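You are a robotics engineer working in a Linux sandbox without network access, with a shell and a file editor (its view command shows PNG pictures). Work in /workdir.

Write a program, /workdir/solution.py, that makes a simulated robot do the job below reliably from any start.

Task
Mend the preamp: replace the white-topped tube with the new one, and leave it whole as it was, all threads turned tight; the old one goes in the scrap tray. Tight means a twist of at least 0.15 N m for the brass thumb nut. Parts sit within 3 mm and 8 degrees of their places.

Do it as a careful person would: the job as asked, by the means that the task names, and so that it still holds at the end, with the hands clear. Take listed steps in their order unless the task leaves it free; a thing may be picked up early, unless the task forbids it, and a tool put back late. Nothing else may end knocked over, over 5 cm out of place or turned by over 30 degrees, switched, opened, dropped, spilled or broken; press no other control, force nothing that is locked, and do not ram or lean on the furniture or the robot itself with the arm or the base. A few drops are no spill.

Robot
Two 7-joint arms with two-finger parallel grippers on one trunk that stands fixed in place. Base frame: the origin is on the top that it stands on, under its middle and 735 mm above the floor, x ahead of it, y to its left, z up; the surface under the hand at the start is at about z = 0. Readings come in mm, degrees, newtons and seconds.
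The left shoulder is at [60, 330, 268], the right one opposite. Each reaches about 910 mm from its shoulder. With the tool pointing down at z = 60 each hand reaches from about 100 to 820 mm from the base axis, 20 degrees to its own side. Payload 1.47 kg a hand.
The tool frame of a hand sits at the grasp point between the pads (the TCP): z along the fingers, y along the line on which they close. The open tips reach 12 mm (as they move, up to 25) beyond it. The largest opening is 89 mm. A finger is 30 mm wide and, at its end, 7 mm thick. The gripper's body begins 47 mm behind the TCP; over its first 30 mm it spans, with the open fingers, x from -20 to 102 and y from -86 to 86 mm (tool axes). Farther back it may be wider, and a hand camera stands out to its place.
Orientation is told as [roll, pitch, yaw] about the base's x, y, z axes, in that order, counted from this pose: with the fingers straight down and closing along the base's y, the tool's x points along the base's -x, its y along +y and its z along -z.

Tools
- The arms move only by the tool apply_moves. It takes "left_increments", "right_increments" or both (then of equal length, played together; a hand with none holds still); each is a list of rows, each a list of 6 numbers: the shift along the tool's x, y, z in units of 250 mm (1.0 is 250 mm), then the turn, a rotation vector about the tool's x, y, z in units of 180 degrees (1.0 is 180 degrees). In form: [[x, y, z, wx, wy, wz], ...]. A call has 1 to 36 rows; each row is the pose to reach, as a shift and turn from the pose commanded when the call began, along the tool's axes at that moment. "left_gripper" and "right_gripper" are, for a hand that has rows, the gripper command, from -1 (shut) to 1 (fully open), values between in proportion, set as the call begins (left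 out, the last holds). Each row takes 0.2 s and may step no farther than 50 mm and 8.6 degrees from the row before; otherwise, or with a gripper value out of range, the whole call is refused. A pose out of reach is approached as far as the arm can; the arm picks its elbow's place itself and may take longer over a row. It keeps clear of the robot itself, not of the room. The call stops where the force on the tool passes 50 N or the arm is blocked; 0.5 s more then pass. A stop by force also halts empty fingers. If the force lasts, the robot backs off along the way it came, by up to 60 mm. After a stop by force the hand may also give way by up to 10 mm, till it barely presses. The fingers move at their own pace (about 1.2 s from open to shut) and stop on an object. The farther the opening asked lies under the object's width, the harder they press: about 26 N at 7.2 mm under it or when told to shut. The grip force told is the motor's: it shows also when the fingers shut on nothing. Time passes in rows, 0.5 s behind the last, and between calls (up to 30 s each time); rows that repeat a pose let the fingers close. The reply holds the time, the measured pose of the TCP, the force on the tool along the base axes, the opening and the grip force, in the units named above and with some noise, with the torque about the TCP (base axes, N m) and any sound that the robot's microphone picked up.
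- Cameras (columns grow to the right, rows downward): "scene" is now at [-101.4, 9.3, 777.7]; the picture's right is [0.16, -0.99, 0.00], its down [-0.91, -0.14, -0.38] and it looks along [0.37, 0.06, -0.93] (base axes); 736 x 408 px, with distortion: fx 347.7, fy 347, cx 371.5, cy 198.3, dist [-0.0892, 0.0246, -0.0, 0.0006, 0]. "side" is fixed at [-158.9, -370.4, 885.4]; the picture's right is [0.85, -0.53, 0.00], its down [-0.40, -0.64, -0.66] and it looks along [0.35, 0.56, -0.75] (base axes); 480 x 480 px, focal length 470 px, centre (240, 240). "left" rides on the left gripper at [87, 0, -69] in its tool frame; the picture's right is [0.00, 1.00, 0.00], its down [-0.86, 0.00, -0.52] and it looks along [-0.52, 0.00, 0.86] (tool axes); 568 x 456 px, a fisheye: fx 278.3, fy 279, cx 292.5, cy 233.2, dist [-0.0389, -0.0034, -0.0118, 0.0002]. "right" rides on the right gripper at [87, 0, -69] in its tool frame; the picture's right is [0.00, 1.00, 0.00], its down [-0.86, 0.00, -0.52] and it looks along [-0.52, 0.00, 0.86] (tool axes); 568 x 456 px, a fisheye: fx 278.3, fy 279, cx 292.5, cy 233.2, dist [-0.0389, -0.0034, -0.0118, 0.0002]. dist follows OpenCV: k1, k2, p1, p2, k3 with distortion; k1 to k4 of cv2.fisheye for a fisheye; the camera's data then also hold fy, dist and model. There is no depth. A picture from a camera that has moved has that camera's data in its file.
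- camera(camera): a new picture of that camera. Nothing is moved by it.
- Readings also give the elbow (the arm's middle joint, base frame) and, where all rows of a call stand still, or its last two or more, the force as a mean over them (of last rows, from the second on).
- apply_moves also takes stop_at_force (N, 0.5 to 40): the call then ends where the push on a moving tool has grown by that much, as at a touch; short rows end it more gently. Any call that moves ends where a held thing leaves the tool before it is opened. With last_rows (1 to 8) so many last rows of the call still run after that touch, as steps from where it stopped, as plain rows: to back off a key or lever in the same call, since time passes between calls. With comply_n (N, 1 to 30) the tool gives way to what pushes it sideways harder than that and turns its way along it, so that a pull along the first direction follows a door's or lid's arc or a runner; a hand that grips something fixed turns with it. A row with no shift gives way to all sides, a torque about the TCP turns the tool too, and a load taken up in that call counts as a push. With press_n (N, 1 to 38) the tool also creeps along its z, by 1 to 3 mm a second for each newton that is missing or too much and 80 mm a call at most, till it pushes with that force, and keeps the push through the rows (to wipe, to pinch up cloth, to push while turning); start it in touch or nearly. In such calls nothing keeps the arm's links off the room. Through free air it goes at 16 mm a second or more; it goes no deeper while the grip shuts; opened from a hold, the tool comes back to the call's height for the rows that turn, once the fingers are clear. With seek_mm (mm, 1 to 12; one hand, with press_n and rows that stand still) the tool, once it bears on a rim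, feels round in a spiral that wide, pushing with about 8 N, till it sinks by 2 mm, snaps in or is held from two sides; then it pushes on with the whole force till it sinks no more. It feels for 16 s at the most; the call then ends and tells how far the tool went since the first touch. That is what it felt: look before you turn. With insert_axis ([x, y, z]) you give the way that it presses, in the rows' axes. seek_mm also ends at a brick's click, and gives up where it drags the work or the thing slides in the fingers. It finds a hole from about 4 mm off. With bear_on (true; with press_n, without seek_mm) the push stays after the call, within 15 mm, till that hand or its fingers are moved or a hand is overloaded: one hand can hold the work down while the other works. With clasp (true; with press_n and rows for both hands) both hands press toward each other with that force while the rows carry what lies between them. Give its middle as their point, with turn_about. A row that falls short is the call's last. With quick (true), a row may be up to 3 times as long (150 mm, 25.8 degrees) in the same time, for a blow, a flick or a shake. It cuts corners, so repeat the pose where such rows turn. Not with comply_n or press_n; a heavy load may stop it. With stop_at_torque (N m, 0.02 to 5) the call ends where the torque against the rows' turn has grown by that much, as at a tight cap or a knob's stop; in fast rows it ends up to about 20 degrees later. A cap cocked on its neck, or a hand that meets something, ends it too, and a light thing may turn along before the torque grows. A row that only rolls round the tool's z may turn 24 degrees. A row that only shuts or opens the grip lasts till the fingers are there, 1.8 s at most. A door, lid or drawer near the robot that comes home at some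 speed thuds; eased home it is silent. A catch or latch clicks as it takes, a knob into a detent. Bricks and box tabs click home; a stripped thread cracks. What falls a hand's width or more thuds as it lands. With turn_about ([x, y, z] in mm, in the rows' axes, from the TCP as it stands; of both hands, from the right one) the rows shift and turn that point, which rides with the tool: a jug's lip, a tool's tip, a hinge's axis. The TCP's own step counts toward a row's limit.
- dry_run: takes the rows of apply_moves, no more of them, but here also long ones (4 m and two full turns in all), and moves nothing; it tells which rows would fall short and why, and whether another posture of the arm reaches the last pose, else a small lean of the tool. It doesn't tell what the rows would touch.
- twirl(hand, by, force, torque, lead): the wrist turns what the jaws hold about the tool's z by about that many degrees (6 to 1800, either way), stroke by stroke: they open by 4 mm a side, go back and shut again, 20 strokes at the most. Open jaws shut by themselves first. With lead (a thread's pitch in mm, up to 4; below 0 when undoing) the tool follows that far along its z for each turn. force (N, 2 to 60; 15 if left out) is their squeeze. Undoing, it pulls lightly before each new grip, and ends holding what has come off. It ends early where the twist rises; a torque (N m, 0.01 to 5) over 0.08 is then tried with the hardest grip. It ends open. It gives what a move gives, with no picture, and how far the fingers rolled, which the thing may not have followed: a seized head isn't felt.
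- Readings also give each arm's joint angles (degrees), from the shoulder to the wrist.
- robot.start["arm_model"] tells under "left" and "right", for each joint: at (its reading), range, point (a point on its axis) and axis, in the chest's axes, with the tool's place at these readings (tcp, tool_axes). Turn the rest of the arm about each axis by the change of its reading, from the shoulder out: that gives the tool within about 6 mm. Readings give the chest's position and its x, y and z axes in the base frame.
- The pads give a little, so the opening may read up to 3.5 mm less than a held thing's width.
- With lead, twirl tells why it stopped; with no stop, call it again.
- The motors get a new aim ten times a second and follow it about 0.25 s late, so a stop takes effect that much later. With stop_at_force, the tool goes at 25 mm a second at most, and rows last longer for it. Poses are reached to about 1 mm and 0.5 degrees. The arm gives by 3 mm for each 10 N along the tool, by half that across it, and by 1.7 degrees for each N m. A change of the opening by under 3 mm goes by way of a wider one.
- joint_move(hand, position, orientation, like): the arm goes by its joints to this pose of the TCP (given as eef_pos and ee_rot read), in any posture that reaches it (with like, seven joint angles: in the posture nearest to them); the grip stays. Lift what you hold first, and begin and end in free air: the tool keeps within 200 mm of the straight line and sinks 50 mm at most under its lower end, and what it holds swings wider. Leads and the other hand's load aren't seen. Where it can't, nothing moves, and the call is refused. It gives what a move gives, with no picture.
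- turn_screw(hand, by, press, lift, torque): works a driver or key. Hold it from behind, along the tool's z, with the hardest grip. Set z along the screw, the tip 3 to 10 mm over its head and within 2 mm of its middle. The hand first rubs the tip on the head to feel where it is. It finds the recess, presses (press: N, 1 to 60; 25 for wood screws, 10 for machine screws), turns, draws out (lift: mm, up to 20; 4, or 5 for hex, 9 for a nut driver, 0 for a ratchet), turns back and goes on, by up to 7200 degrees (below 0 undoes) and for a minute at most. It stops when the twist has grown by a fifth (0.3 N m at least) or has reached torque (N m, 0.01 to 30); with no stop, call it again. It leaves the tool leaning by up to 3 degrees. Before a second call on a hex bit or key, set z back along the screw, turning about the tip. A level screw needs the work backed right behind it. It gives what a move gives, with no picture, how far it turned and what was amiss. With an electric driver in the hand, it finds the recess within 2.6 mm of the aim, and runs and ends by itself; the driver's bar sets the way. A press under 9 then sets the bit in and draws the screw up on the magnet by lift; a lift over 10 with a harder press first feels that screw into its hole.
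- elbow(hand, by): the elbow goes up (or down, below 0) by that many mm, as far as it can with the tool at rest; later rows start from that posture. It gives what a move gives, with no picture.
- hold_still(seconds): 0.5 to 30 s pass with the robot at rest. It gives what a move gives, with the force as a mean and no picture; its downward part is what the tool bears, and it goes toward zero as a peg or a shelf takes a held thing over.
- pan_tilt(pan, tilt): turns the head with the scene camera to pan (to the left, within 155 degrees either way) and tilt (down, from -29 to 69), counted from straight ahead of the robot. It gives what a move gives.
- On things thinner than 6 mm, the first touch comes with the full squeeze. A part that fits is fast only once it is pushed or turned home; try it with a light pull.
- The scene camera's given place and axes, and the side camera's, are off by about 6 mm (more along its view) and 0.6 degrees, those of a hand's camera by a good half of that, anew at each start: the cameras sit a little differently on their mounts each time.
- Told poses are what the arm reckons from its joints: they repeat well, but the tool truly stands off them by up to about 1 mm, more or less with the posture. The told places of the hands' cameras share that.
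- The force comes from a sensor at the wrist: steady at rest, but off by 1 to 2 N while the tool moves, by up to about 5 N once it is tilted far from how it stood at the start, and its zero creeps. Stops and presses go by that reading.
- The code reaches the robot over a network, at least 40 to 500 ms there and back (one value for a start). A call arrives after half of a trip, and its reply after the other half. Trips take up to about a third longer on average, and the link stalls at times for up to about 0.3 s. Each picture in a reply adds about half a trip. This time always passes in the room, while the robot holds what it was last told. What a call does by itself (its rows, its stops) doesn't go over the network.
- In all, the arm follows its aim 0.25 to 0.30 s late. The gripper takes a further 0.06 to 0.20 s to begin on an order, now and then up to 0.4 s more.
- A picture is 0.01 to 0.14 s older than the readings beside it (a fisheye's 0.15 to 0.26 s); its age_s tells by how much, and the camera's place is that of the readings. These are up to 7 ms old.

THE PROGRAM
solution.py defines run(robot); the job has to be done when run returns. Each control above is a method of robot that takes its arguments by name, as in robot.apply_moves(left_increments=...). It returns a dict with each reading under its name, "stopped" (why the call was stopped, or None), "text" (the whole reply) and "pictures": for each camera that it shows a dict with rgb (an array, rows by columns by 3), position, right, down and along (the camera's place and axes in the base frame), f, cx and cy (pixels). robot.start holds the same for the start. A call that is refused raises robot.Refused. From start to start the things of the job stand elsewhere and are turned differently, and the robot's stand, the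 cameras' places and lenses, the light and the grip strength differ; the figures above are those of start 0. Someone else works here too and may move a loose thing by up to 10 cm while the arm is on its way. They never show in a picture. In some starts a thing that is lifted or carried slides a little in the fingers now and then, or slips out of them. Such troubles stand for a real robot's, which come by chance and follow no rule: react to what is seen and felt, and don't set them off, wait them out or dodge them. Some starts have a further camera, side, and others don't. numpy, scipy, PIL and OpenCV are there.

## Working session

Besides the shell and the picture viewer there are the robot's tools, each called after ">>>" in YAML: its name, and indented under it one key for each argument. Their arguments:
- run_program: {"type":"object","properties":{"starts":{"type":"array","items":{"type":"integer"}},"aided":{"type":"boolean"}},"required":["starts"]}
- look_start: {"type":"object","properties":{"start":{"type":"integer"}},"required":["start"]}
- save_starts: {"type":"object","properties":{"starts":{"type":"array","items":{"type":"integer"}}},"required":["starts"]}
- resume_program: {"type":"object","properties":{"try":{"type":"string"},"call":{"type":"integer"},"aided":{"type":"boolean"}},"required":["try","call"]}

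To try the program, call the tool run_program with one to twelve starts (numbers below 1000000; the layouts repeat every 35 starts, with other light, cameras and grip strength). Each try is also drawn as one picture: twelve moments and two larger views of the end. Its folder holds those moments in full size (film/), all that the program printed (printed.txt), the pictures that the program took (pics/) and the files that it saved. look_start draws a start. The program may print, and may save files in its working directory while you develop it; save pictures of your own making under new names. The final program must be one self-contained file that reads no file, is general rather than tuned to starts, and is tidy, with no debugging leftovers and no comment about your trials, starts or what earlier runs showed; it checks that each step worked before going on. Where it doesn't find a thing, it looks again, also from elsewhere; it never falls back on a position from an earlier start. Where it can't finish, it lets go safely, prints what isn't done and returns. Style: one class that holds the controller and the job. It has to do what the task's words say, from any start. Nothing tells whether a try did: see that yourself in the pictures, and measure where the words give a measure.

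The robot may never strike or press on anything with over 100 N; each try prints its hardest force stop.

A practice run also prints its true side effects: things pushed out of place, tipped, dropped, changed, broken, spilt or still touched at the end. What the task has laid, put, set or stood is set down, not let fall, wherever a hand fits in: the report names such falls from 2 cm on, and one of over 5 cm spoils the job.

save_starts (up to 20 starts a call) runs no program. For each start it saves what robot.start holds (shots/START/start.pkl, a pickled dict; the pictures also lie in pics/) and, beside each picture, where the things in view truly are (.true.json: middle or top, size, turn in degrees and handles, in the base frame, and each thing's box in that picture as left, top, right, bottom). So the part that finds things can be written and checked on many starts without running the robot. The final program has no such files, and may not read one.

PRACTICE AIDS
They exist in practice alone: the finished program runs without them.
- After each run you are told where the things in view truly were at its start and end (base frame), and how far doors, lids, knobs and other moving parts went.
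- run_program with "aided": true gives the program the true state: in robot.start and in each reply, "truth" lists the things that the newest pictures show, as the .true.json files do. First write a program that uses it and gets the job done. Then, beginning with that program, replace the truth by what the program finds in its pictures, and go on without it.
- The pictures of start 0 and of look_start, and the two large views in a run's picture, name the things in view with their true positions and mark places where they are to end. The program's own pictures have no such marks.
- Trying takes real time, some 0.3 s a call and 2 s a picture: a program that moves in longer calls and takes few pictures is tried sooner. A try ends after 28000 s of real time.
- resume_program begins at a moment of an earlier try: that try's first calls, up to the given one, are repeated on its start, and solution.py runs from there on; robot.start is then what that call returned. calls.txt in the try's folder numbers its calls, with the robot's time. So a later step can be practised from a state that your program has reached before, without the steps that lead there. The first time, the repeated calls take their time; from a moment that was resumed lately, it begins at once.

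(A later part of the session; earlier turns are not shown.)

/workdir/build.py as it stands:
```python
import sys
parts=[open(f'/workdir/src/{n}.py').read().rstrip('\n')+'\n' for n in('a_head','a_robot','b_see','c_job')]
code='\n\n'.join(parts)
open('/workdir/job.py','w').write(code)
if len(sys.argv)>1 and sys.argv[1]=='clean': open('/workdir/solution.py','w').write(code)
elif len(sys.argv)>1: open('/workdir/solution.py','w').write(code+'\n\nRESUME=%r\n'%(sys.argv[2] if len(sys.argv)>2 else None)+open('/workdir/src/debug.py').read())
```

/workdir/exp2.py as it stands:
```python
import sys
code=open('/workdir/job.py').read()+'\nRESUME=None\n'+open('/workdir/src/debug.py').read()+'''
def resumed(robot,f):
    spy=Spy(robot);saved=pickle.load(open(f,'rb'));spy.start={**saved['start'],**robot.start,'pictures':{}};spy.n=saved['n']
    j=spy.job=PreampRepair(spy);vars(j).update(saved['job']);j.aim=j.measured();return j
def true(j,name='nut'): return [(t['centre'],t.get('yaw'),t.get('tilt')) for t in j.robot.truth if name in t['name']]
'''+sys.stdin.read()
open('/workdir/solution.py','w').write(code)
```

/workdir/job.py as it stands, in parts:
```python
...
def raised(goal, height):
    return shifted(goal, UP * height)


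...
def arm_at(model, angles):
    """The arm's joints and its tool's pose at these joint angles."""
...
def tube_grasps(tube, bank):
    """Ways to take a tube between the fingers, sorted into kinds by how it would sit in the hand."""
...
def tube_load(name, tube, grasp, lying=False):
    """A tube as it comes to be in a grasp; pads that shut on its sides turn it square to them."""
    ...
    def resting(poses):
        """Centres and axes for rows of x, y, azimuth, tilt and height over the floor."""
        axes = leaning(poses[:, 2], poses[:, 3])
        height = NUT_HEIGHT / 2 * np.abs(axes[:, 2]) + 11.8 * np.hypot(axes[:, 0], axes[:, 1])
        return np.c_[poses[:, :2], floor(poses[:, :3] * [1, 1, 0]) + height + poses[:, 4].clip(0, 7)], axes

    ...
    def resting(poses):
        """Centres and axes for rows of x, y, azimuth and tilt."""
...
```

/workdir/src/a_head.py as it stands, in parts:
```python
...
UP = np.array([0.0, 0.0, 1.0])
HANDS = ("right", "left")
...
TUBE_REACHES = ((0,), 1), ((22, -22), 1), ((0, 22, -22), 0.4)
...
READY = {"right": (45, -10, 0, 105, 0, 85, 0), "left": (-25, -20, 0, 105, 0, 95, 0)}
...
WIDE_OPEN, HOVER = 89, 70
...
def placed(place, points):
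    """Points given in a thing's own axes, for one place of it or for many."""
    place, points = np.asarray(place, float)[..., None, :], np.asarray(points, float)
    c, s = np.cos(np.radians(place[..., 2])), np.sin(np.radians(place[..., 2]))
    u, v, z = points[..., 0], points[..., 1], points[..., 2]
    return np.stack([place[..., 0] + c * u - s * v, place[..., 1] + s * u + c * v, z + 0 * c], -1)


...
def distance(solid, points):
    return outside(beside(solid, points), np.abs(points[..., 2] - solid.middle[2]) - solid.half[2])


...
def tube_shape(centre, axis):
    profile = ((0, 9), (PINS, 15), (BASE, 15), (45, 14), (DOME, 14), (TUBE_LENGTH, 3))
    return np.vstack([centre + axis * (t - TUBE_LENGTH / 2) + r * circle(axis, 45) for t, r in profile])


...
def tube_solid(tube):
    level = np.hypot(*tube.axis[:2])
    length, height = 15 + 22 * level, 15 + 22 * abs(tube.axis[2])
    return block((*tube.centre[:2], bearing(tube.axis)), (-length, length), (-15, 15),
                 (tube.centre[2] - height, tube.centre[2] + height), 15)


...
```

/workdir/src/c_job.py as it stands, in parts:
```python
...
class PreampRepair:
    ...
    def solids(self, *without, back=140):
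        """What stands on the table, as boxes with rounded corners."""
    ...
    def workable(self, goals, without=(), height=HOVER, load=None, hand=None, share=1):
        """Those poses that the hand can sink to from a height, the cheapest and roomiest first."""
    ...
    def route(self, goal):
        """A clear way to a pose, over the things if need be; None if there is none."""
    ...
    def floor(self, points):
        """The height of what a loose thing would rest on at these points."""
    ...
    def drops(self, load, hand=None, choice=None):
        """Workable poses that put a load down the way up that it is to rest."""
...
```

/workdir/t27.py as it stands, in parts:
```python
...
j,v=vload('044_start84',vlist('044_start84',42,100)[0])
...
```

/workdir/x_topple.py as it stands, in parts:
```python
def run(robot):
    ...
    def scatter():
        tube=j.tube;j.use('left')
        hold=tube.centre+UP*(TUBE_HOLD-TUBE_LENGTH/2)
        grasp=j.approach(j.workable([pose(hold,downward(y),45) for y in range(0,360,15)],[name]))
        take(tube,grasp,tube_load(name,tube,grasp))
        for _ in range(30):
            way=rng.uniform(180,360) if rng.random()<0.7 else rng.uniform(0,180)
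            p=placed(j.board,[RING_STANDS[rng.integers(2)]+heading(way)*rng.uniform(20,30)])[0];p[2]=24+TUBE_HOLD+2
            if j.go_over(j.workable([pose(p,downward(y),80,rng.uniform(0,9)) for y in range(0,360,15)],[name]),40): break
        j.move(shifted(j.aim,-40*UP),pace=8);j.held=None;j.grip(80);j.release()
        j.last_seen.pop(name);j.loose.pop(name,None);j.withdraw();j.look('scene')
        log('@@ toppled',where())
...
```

```bash
cd /workdir; cat > t34.py <<'EOF'
from t27 import *
def standing(seed):
    r=np.random.default_rng(seed);j.fitted=dict(F0)
    j.preamp=j.board=np.array([(195,150,0.),(195,150,0.),(245,200,0.),(245,200,0.),(245,250,0.)][r.integers(5)]);j.last_seen={};j.loose={'tray':tray}
    S=j.solids(back=190)
    while True:
        u,w=r.uniform(-125,160),r.uniform(-260,300)
        c=placed(j.preamp,[[u,w,0]])[0];fl=j.floor(c)
        if np.hypot(c[0]-60,c[1]-330)<105 or c[0]<70: continue
        c[2]=fl+37
        if min(distance(s,tube_shape(c+UP*2,UP)).min() for s in S)>(6 if fl<10 else 0) and fl<30: break
    tube=Record(centre=c,axis=UP,tilt=0,score=1);tube.solid=tube_solid(tube)
    j.loose['new tube']=tube.solid;j.last_seen['new tube']=c
    return tube,(seed,j.preamp[:2].tolist(),round(u),round(w),int(fl))
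def plan(tube,banks,share):
    name='new tube'
    for hand in HANDS:
        for grasps in sorted([g for b in banks for g in tube_grasps(tube,b)],key=lambda g:g[0].cost):
            if tube_load(name,tube,grasps[0]).resting[2,2]>-0.45: continue
            for g in islice(j.workable(grasps,[name],hand=hand,share=share),3):
                if next(j.drops(tube_load(name,tube,g),hand,4),None):
                    j.hand=hand;j.aim=arm_at(j.models[hand],READY[hand]);j.readings[hand+'_grip_width']=45
                    if j.route(raised(g,HOVER)): return f'{hand[0]}{g.opening}'
    return '-'
def case(seed):
    tube,info=standing(seed)
    for k,reach in enumerate(TUBE_REACHES):
        if (p:=plan(tube,*reach))!='-': break
    return info,k,p
if __name__=='__main__':
    with Pool(2) as p:
        for r in p.imap(case,range(300)):
            if r[1]: print(r)
EOF
time python3 t34.py; sed -i 's/SEED=1/SEED=2/; s/rng.uniform(20,30)/rng.uniform(17,30)/' x_topple.py; python3 exp2.py < x_topple.py
```

```text
((17, [245.0, 200.0], -79, 52, 0), 2, 'r45')
((117, [195.0, 150.0], -80, 78, 0), 2, '-')
real	0m58.310s
user	1m54.667s
sys	0m0.208s
```

>>> run_program:
  starts: [1,3,6,10,12,13,14,16]
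  aided: true

```text
start 1: the program ran to its end; ended at 2200 s after 991 calls; force stops 0; side effects: none; picture: runs/054_start1/film.png
truly, at the start (base frame, mm): tube cage middle [195.0, 150.0, 81.0], turned -90.0 degrees; tube middle [195.0, 176.0, 77.0], turned -90.0 degrees; tube middle [223.0, 383.0, 46.0], turned 158.0 degrees; brass thumb nut middle [195.0, 218.0, 129.0], turned -90.0 degrees; brass thumb nut middle [195.0, 82.0, 129.0], turned -90.0 degrees; white-topped tube middle [195.0, 124.0, 77.0], turned -90.0 degrees; scrap tray top [229.0, -198.0, 4.0], turned -108.0 degrees; preamp leaflet middle [495.0, 104.0, 133.0], turned -75.0 degrees; teal band t-shirt middle [405.0, 572.0, 36.0], its own corners (two of the hem, then the upper outer ends) [[326.0, 572.0, 2.0], [398.0, 583.0, 2.0], [452.0, 479.0, 1.0], [350.0, 655.0, 1.0]], the middle of its top edge [487.0, 559.0, 5.0], 19% lying open; tube preamp middle [219.0, 150.0, 72.0], turned -90.0 degrees; preamp board middle [225.0, 150.0, 12.0], turned -90.0 degrees; orange band t-shirt middle [395.0, -272.0, 36.0], its own corners (two of the hem, then the upper outer ends) [[474.0, -273.0, 2.0], [402.0, -283.0, 2.0], [348.0, -180.0, 1.0], [450.0, -355.0, 1.0]], the middle of its top edge [313.0, -259.0, 5.0], 19% lying open
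truly, at the end (base frame, mm): tube cage middle [195.0, 150.0, 81.0], turned -90.0 degrees; tube middle [195.0, 176.0, 77.0], turned -90.0 degrees; tube middle [290.0, -65.0, 46.0], turned 38.0 degrees; brass thumb nut middle [195.0, 218.0, 129.0], turned -90.0 degrees; brass thumb nut middle [195.0, 82.0, 129.0], turned -90.0 degrees; white-topped tube middle [195.0, 124.0, 77.0], turned -90.0 degrees; scrap tray top [229.0, -198.0, 4.0], turned -108.0 degrees; preamp leaflet middle [504.0, 104.0, 133.0], turned -77.0 degrees; tube preamp middle [219.0, 150.0, 72.0], turned -90.0 degrees; orange band t-shirt middle [395.0, -272.0, 36.0], its own corners (two of the hem, then the upper outer ends) [[474.0, -273.0, 2.0], [402.0, -283.0, 2.0], [348.0, -180.0, 1.0], [450.0, -355.0, 1.0]], the middle of its top edge [313.0, -259.0, 5.0], 19% lying open; scrap tray middle [229.0, -198.0, 14.0], turned -108.0 degrees; preamp board middle [225.0, 150.0, 12.0], turned -90.0 degrees

start 3: the program ran to its end; ended at 1495 s after 664 calls; force stops 0; side effects: none; picture: runs/054_start3/film.png
truly, at the start (base frame, mm): tube cage middle [245.0, 200.0, 81.0], turned -90.0 degrees; tube middle [245.0, 226.0, 77.0], turned -90.0 degrees; tube middle [230.0, 340.0, 46.0], turned -56.0 degrees; brass thumb nut middle [245.0, 268.0, 129.0], turned -90.0 degrees; brass thumb nut middle [245.0, 132.0, 129.0], turned -90.0 degrees; white-topped tube middle [245.0, 174.0, 77.0], turned -90.0 degrees; scrap tray top [229.0, -238.0, 4.0], turned -93.0 degrees; preamp leaflet middle [504.0, 210.0, 133.0], turned -91.0 degrees; tube preamp middle [269.0, 200.0, 72.0], turned -90.0 degrees; preamp board middle [275.0, 200.0, 12.0], turned -90.0 degrees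; teal band t-shirt middle [455.0, 622.0, 36.0], its own corners (two of the hem, then the upper outer ends) [[376.0, 622.0, 2.0], [448.0, 633.0, 2.0], [502.0, 529.0, 1.0], [400.0, 705.0, 1.0]], the middle of its top edge [537.0, 609.0, 5.0], 19% lying open; orange band t-shirt middle [445.0, -222.0, 36.0], its own corners (two of the hem, then the upper outer ends) [[524.0, -222.0, 2.0], [452.0, -233.0, 2.0], [398.0, -129.0, 1.0], [500.0, -305.0, 1.0]], the middle of its top edge [363.0, -209.0, 5.0], 19% lying open
truly, at the end (base frame, mm): tube cage middle [245.0, 200.0, 81.0], turned -90.0 degrees; tube middle [245.0, 226.0, 77.0], turned -90.0 degrees; tube middle [338.0, -15.0, 46.0], turned 63.0 degrees; brass thumb nut middle [245.0, 268.0, 129.0], turned -90.0 degrees; brass thumb nut middle [245.0, 132.0, 129.0], turned -90.0 degrees; white-topped tube middle [245.0, 174.0, 77.0], turned -90.0 degrees; scrap tray top [229.0, -238.0, 4.0], turned -93.0 degrees; teal band t-shirt middle [455.0, 622.0, 36.0], its own corners (two of the hem, then the upper outer ends) [[376.0, 622.0, 2.0], [448.0, 633.0, 2.0], [502.0, 529.0, 1.0], [400.0, 705.0, 1.0]], the middle of its top edge [537.0, 609.0, 5.0], 19% lying open; orange band t-shirt middle [445.0, -222.0, 36.0], its own corners (two of the hem, then the upper outer ends) [[524.0, -222.0, 2.0], [452.0, -233.0, 2.0], [398.0, -129.0, 1.0], [500.0, -305.0, 1.0]], the middle of its top edge [363.0, -209.0, 5.0], 19% lying open; scrap tray middle [229.0, -238.0, 14.0], turned -93.0 degrees; preamp leaflet middle [509.0, 213.0, 133.0], turned -92.0 degrees

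start 6: the program ran to its end; ended at 2160 s after 959 calls; force stops 0; side effects: none; picture: runs/054_start6/film.png
truly, at the start (base frame, mm): tube cage middle [195.0, 150.0, 81.0], turned -90.0 degrees; tube middle [240.0, 283.0, 35.0], turned -54.0 degrees; brass thumb nut middle [195.0, 218.0, 129.0], turned -90.0 degrees; brass thumb nut middle [195.0, 82.0, 129.0], turned -90.0 degrees; scrap tray top [221.0, -213.0, 4.0], turned -86.0 degrees; teal band t-shirt middle [405.0, 572.0, 36.0], its own corners (two of the hem, then the upper outer ends) [[326.0, 572.0, 2.0], [398.0, 583.0, 2.0], [452.0, 479.0, 1.0], [350.0, 655.0, 1.0]], the middle of its top edge [487.0, 559.0, 5.0], 19% lying open; preamp leaflet middle [491.0, 109.0, 133.0], turned -89.0 degrees; tube preamp middle [219.0, 150.0, 72.0], turned -90.0 degrees; preamp board middle [225.0, 150.0, 12.0], turned -90.0 degrees
truly, at the end (base frame, mm): tube cage middle [195.0, 150.0, 81.0], turned -90.0 degrees; tube middle [195.0, 176.0, 77.0], turned -90.0 degrees; tube middle [287.0, -64.0, 46.0], turned -146.0 degrees; brass thumb nut middle [195.0, 218.0, 129.0], turned -90.0 degrees; brass thumb nut middle [195.0, 82.0, 129.0], turned -90.0 degrees; white-topped tube middle [195.0, 124.0, 77.0], turned -90.0 degrees; scrap tray top [221.0, -213.0, 4.0], turned -86.0 degrees; preamp leaflet middle [491.0, 109.0, 133.0], turned -89.0 degrees; tube preamp middle [219.0, 150.0, 72.0], turned -90.0 degrees; orange band t-shirt middle [395.0, -272.0, 36.0], its own corners (two of the hem, then the upper outer ends) [[474.0, -273.0, 2.0], [402.0, -283.0, 2.0], [348.0, -180.0, 1.0], [450.0, -355.0, 1.0]], the middle of its top edge [313.0, -259.0, 5.0], 19% lying open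; scrap tray middle [221.0, -213.0, 14.0], turned -86.0 degrees; preamp board middle [225.0, 150.0, 12.0], turned -90.0 degrees

start 10: the program ran to its end; ended at 2019 s after 870 calls; force stops 0; side effects: none; picture: runs/054_start10/film.png
truly, at the start (base frame, mm): tube cage middle [245.0, 250.0, 81.0], turned -90.0 degrees; tube middle [245.0, 276.0, 77.0], turned -90.0 degrees; tube middle [331.0, 598.0, 15.0], turned 66.0 degrees; brass thumb nut middle [245.0, 318.0, 129.0], turned -90.0 degrees; brass thumb nut middle [245.0, 182.0, 129.0], turned -90.0 degrees; white-topped tube middle [245.0, 224.0, 77.0], turned -90.0 degrees; scrap tray top [244.0, -194.0, 4.0], turned -109.0 degrees; orange band t-shirt middle [445.0, -172.0, 36.0], its own corners (two of the hem, then the upper outer ends) [[524.0, -173.0, 2.0], [452.0, -183.0, 2.0], [398.0, -80.0, 1.0], [500.0, -255.0, 1.0]], the middle of its top edge [363.0, -159.0, 5.0], 19% lying open; preamp leaflet middle [544.0, 217.0, 133.0], turned -86.0 degrees; teal band t-shirt middle [455.0, 672.0, 36.0], its own corners (two of the hem, then the upper outer ends) [[376.0, 672.0, 2.0], [448.0, 683.0, 2.0], [502.0, 579.0, 1.0], [400.0, 755.0, 1.0]], the middle of its top edge [537.0, 659.0, 5.0], 19% lying open; scrap tray middle [244.0, -194.0, 14.0], turned -109.0 degrees; tube preamp middle [269.0, 250.0, 72.0], turned -90.0 degrees
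truly, at the end (base frame, mm): tube cage middle [245.0, 250.0, 81.0], turned -90.0 degrees; tube middle [245.0, 276.0, 77.0], turned -90.0 degrees; tube middle [337.0, 35.0, 46.0], turned -12.0 degrees; brass thumb nut middle [245.0, 318.0, 129.0], turned -90.0 degrees; brass thumb nut middle [245.0, 182.0, 129.0], turned -90.0 degrees; white-topped tube middle [245.0, 224.0, 77.0], turned -90.0 degrees; scrap tray top [244.0, -194.0, 4.0], turned -109.0 degrees; orange band t-shirt middle [445.0, -172.0, 36.0], its own corners (two of the hem, then the upper outer ends) [[524.0, -173.0, 2.0], [452.0, -183.0, 2.0], [398.0, -80.0, 1.0], [500.0, -255.0, 1.0]], the middle of its top edge [363.0, -159.0, 5.0], 19% lying open; scrap tray middle [244.0, -194.0, 14.0], turned -109.0 degrees; preamp leaflet middle [565.0, 227.0, 133.0], turned -91.0 degrees; tube preamp middle [269.0, 250.0, 72.0], turned -90.0 degrees

start 12: the program ran to its end; ended at 1890 s after 857 calls; force stops 0; side effects: none; picture: runs/054_start12/film.png
truly, at the start (base frame, mm): tube cage middle [195.0, 150.0, 81.0], turned -90.0 degrees; tube middle [195.0, 176.0, 77.0], turned -90.0 degrees; tube middle [183.0, 373.0, 46.0], turned -111.0 degrees; brass thumb nut middle [195.0, 218.0, 129.0], turned -90.0 degrees; brass thumb nut middle [195.0, 82.0, 129.0], turned -90.0 degrees; white-topped tube middle [195.0, 124.0, 77.0], turned -90.0 degrees; scrap tray top [225.0, -227.0, 4.0], turned -82.0 degrees; preamp leaflet middle [491.0, 94.0, 133.0], turned -82.0 degrees; tube preamp middle [219.0, 150.0, 72.0], turned -90.0 degrees; preamp board middle [225.0, 150.0, 12.0], turned -90.0 degrees; teal band t-shirt middle [405.0, 572.0, 36.0], its own corners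 (two of the hem, then the upper outer ends) [[326.0, 572.0, 2.0], [398.0, 583.0, 2.0], [452.0, 479.0, 1.0], [350.0, 655.0, 1.0]], the middle of its top edge [487.0, 559.0, 5.0], 19% lying open
truly, at the end (base frame, mm): tube cage middle [195.0, 150.0, 81.0], turned -90.0 degrees; tube middle [195.0, 176.0, 77.0], turned -90.0 degrees; tube middle [214.0, 272.0, 23.0], turned 107.0 degrees; brass thumb nut middle [195.0, 218.0, 129.0], turned -90.0 degrees; brass thumb nut middle [195.0, 82.0, 129.0], turned -90.0 degrees; white-topped tube middle [195.0, 124.0, 77.0], turned -90.0 degrees; scrap tray top [225.0, -227.0, 4.0], turned -82.0 degrees; preamp leaflet middle [492.0, 94.0, 133.0], turned -82.0 degrees; tube preamp middle [219.0, 150.0, 72.0], turned -90.0 degrees; orange band t-shirt middle [395.0, -272.0, 36.0], its own corners (two of the hem, then the upper outer ends) [[474.0, -273.0, 2.0], [402.0, -283.0, 2.0], [348.0, -180.0, 1.0], [450.0, -355.0, 1.0]], the middle of its top edge [313.0, -259.0, 5.0], 19% lying open; preamp board middle [225.0, 150.0, 12.0], turned -90.0 degrees; scrap tray middle [225.0, -227.0, 14.0], turned -82.0 degrees

start 13: the program ran to its end; ended at 1544 s after 743 calls; force stops 0; side effects: none; picture: runs/054_start13/film.png
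truly, at the start (base frame, mm): tube cage middle [245.0, 200.0, 81.0], turned -90.0 degrees; tube middle [245.0, 226.0, 77.0], turned -90.0 degrees; tube middle [193.0, 337.0, 46.0], turned 69.0 degrees; brass thumb nut middle [245.0, 268.0, 129.0], turned -90.0 degrees; brass thumb nut middle [245.0, 132.0, 129.0], turned -90.0 degrees; white-topped tube middle [245.0, 174.0, 77.0], turned -90.0 degrees; scrap tray top [280.0, -236.0, 4.0], turned -85.0 degrees; preamp leaflet middle [547.0, 204.0, 133.0], turned -82.0 degrees; teal band t-shirt middle [455.0, 622.0, 36.0], its own corners (two of the hem, then the upper outer ends) [[376.0, 622.0, 2.0], [448.0, 633.0, 2.0], [502.0, 529.0, 1.0], [400.0, 705.0, 1.0]], the middle of its top edge [537.0, 609.0, 5.0], 19% lying open; orange band t-shirt middle [445.0, -222.0, 36.0], its own corners (two of the hem, then the upper outer ends) [[524.0, -222.0, 2.0], [452.0, -233.0, 2.0], [398.0, -129.0, 1.0], [500.0, -305.0, 1.0]], the middle of its top edge [363.0, -209.0, 5.0], 19% lying open; tube preamp middle [269.0, 200.0, 72.0], turned -90.0 degrees; preamp board middle [275.0, 200.0, 12.0], turned -90.0 degrees; scrap tray middle [280.0, -236.0, 14.0], turned -85.0 degrees
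truly, at the end (base frame, mm): tube cage middle [245.0, 200.0, 81.0], turned -90.0 degrees; tube middle [245.0, 226.0, 77.0], turned -90.0 degrees; tube middle [345.0, 620.0, 15.0], turned 88.0 degrees; brass thumb nut middle [245.0, 268.0, 129.0], turned -90.0 degrees; brass thumb nut middle [245.0, 132.0, 129.0], turned -90.0 degrees; white-topped tube middle [245.0, 174.0, 77.0], turned -90.0 degrees; scrap tray top [280.0, -236.0, 4.0], turned -85.0 degrees; orange band t-shirt middle [445.0, -222.0, 36.0], its own corners (two of the hem, then the upper outer ends) [[524.0, -222.0, 2.0], [452.0, -233.0, 2.0], [398.0, -129.0, 1.0], [500.0, -305.0, 1.0]], the middle of its top edge [363.0, -209.0, 5.0], 19% lying open; preamp leaflet middle [547.0, 204.0, 133.0], turned -82.0 degrees; tube preamp middle [269.0, 200.0, 72.0], turned -90.0 degrees; scrap tray middle [280.0, -236.0, 14.0], turned -85.0 degrees; preamp board middle [275.0, 200.0, 12.0], turned -90.0 degrees

start 14: the program ran to its end; ended at 1363 s after 567 calls; force stops 0; side effects: none; picture: runs/054_start14/film.png
truly, at the start (base frame, mm): tube cage middle [245.0, 200.0, 81.0], turned -90.0 degrees; tube middle [245.0, 226.0, 77.0], turned -90.0 degrees; tube middle [308.0, 421.0, 46.0], turned 90.0 degrees; brass thumb nut middle [245.0, 268.0, 129.0], turned -90.0 degrees; brass thumb nut middle [245.0, 132.0, 129.0], turned -90.0 degrees; white-topped tube middle [245.0, 174.0, 77.0], turned -90.0 degrees; scrap tray top [252.0, -216.0, 4.0], turned -84.0 degrees; preamp leaflet middle [523.0, 228.0, 133.0], turned -103.0 degrees; teal band t-shirt middle [455.0, 622.0, 36.0], its own corners (two of the hem, then the upper outer ends) [[376.0, 622.0, 2.0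], [448.0, 633.0, 2.0], [502.0, 529.0, 1.0], [400.0, 705.0, 1.0]], the middle of its top edge [537.0, 609.0, 5.0], 19% lying open; tube preamp middle [269.0, 200.0, 72.0], turned -90.0 degrees; preamp board middle [275.0, 200.0, 12.0], turned -90.0 degrees; orange band t-shirt middle [445.0, -222.0, 36.0], its own corners (two of the hem, then the upper outer ends) [[524.0, -223.0, 2.0], [452.0, -233.0, 2.0], [398.0, -130.0, 1.0], [500.0, -305.0, 1.0]], the middle of its top edge [363.0, -209.0, 5.0], 19% lying open; scrap tray middle [252.0, -216.0, 14.0], turned -84.0 degrees
truly, at the end (base frame, mm): tube cage middle [245.0, 200.0, 81.0], turned -90.0 degrees; tube middle [245.0, 226.0, 77.0], turned -90.0 degrees; tube middle [449.0, 390.0, 14.0], turned 166.0 degrees; brass thumb nut middle [245.0, 268.0, 129.0], turned -90.0 degrees; brass thumb nut middle [245.0, 132.0, 129.0], turned -90.0 degrees; white-topped tube middle [245.0, 174.0, 77.0], turned -90.0 degrees; scrap tray top [252.0, -216.0, 4.0], turned -84.0 degrees; teal band t-shirt middle [455.0, 622.0, 36.0], its own corners (two of the hem, then the upper outer ends) [[376.0, 622.0, 2.0], [448.0, 633.0, 2.0], [502.0, 529.0, 1.0], [400.0, 705.0, 1.0]], the middle of its top edge [537.0, 609.0, 5.0], 19% lying open; orange band t-shirt middle [445.0, -222.0, 36.0], its own corners (two of the hem, then the upper outer ends) [[524.0, -223.0, 2.0], [452.0, -233.0, 2.0], [398.0, -130.0, 1.0], [500.0, -305.0, 1.0]], the middle of its top edge [363.0, -209.0, 5.0], 19% lying open; preamp leaflet middle [527.0, 227.0, 133.0], turned -103.0 degrees; scrap tray middle [252.0, -216.0, 14.0], turned -84.0 degrees

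start 16: the program ran to its end; ended at 1150 s after 520 calls; force stops 0; side effects: none; picture: runs/054_start16/film.png
truly, at the start (base frame, mm): tube cage middle [245.0, 200.0, 81.0], turned -90.0 degrees; tube middle [245.0, 226.0, 77.0], turned -90.0 degrees; tube middle [303.0, 434.0, 46.0], turned 39.0 degrees; brass thumb nut middle [245.0, 268.0, 129.0], turned -90.0 degrees; brass thumb nut middle [245.0, 132.0, 129.0], turned -90.0 degrees; white-topped tube middle [245.0, 174.0, 77.0], turned -90.0 degrees; scrap tray top [203.0, -225.0, 4.0], turned -102.0 degrees; preamp leaflet middle [541.0, 129.0, 133.0], turned -101.0 degrees; teal band t-shirt middle [455.0, 622.0, 36.0], its own corners (two of the hem, then the upper outer ends) [[376.0, 622.0, 2.0], [448.0, 633.0, 2.0], [502.0, 529.0, 1.0], [400.0, 705.0, 1.0]], the middle of its top edge [537.0, 609.0, 5.0], 19% lying open; orange band t-shirt middle [445.0, -222.0, 36.0], its own corners (two of the hem, then the upper outer ends) [[524.0, -223.0, 2.0], [452.0, -233.0, 2.0], [398.0, -130.0, 1.0], [500.0, -305.0, 1.0]], the middle of its top edge [363.0, -209.0, 5.0], 19% lying open; tube preamp middle [269.0, 200.0, 72.0], turned -90.0 degrees
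truly, at the end (base frame, mm): tube cage middle [245.0, 200.0, 81.0], turned -90.0 degrees; tube middle [245.0, 226.0, 77.0], turned -90.0 degrees; tube middle [323.0, -209.0, 15.0], turned 102.0 degrees; brass thumb nut middle [245.0, 268.0, 129.0], turned -90.0 degrees; brass thumb nut middle [245.0, 132.0, 129.0], turned -90.0 degrees; white-topped tube middle [245.0, 174.0, 77.0], turned -90.0 degrees; scrap tray top [203.0, -225.0, 4.0], turned -102.0 degrees; preamp leaflet middle [541.0, 129.0, 133.0], turned -101.0 degrees; orange band t-shirt middle [445.0, -222.0, 36.0], its own corners (two of the hem, then the upper outer ends) [[524.0, -223.0, 2.0], [452.0, -233.0, 2.0], [398.0, -130.0, 1.0], [500.0, -305.0, 1.0]], the middle of its top edge [363.0, -209.0, 5.0], 19% lying open; tube preamp middle [269.0, 200.0, 72.0], turned -90.0 degrees; scrap tray middle [203.0, -225.0, 14.0], turned -102.0 degrees; preamp board middle [275.0, 200.0, 12.0], turned -90.0 degrees
```

```bash
cd /workdir; for s in 1 3 6 10 12 13 14 16; do echo == $s; grep '^@@ t\|^!!\|^@@ r\|bank -\?2\|opening 89' runs/054_start$s/log.txt | cut -c1-100 | tr '\n' ';' | sed 's/@@//g;s/\.0//g'; echo; done
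```

```text
== 1
 result True 57; toppled [([91, 420, 15], -96, 92)]; result True 110; toppled [([16, 160, 24], -47, 92)]; result True 117; toppled [([138, 136, 14], -177, 92)];!! the open fingers met something by the new tube;!! the open fingers met something by the new tube; result True 172; toppled [([43, 277, 15], 154, 92)]; result True 82; toppled [([97, 250, 21], -6, 107)]; result True 124; toppled [([167, 184, 15], 144, 92)]; result True 125;
== 3
 result True 57; toppled [([-7, 276, 15], -156, 92)]; result True 80; toppled [([146, 117, 14], -157, 92)]; result True 124; toppled [([66, 390, 15], -82, 92)]; result True 87; toppled [([150, 218, 15], 140, 92)]; result True 132;!! the arm fell short;
== 6
 result True 106; toppled [([93, 174, 60], -93, 0)]; result True 84; toppled [([73, 198, 60], 176, 0)]; result True 77; toppled [([24, 151, 24], -40, 92)]; result True 119; toppled [([28, 121, 24], -87, 92)];   grasp bank 0 opening 89 tool z [01, -0.17, -0.98] lying True right seen [ 29. 122.  23.] tilt; result True 118; toppled [([174, 143, 15], -151, 92)]; result True 123; toppled [([147, 199, 19], -60, 102)]; result True 123;
== 10
 result True 105; toppled [([146, 199, 19], -140, 102)]; result True 131; toppled [([209, 204, 14], -43, 92)]; result True 126; toppled [([-3, 322, 15], -42, 92)]; result True 84; toppled [([53, 153, 23], -147, 92)]; result True 129; toppled [([43, 142, 24], -151, 92)]; result True 122;
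== 12
 result True 48; toppled [([46, 131, 36], -42, 55)]; result True 128; toppled [([85, 257, 20], 6, 104)]; result True 128; toppled [([14, 161, 24], -40, 92)];!! the new tube slipped out; result True 150; toppled [([154, 141, 15], -163, 92)]; result True 125; toppled [([19, 122, 23], 107, 92)];!! the fingers found no room round the new tube;!! the fingers found no room round the new tube;!! the fingers found no room round the new tube; result False 96;
== 13
 result True 56; toppled [([100, 421, 15], 88, 92)];!! the new tube isn't to be seen;!! the new tube isn't to be seen;!! the new tube isn't to be seen; result False 617;
== 14
 result True 63; toppled [([82, 486, 15], 60, 92)]; result True 154; toppled [([13, 159, 24], 134, 92)]; result True 123; toppled [([204, 190, 14], 167, 92)];!! the open fingers met something by the new tube;!! the open fingers met something by the new tube;!! the open fingers met something by the new tube; result False 105;
== 16
 result True 63; toppled [([223, 174, 15], -172, 92)];!! the new tube slipped out;!! the new tube isn't to be seen;!! the new tube isn't to be seen; result False 386;
```

```bash
cd /workdir; python3 build.py clean; wc solution.py; awk '{ if (length($0)>m) m=length($0) } END {print m}' solution.py; ls; python3 -m pyflakes solution.py 2>&1 | head
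```

```text
 1755 10731 87657 solution.py
116
__pycache__
build.py
crop1.py
dat.py
e1.py
e2.py
e3.py
e4.py
exp.py
exp2.py
job.py
lg.sh
lib.py
lq.sh
mont.py
nl.sh
off.py
pics
runs
sh.sh
shots
solution.py
src
src_bak026
src_bak031
src_bak033
src_bak036
src_bak039
src_bak043
src_bak045
src_bak046
src_endgrasp
start0
sub.py
summ.py
summ2.py
t1.py
t10.py
t11.py
t12.py
t13.py
t14.py
t15.py
t16.py
t17.py
t18.py
t19.py
t2.py
t20.py
t21.py
t22.pkl
t22.py
t23.pkl
t23.py
t24.py
t25.py
t26.py
t27.py
t28.py
t29.py
t3.py
t30.py
t31.py
t32.py
t33.py
t34.py
t4.py
t5.py
t6.py
t7.py
t8.py
t9.py
v
vis.py
x_bank.py
x_drop.py
x_resume.py
x_topple.py
python3.13: No module named pyflakes
```

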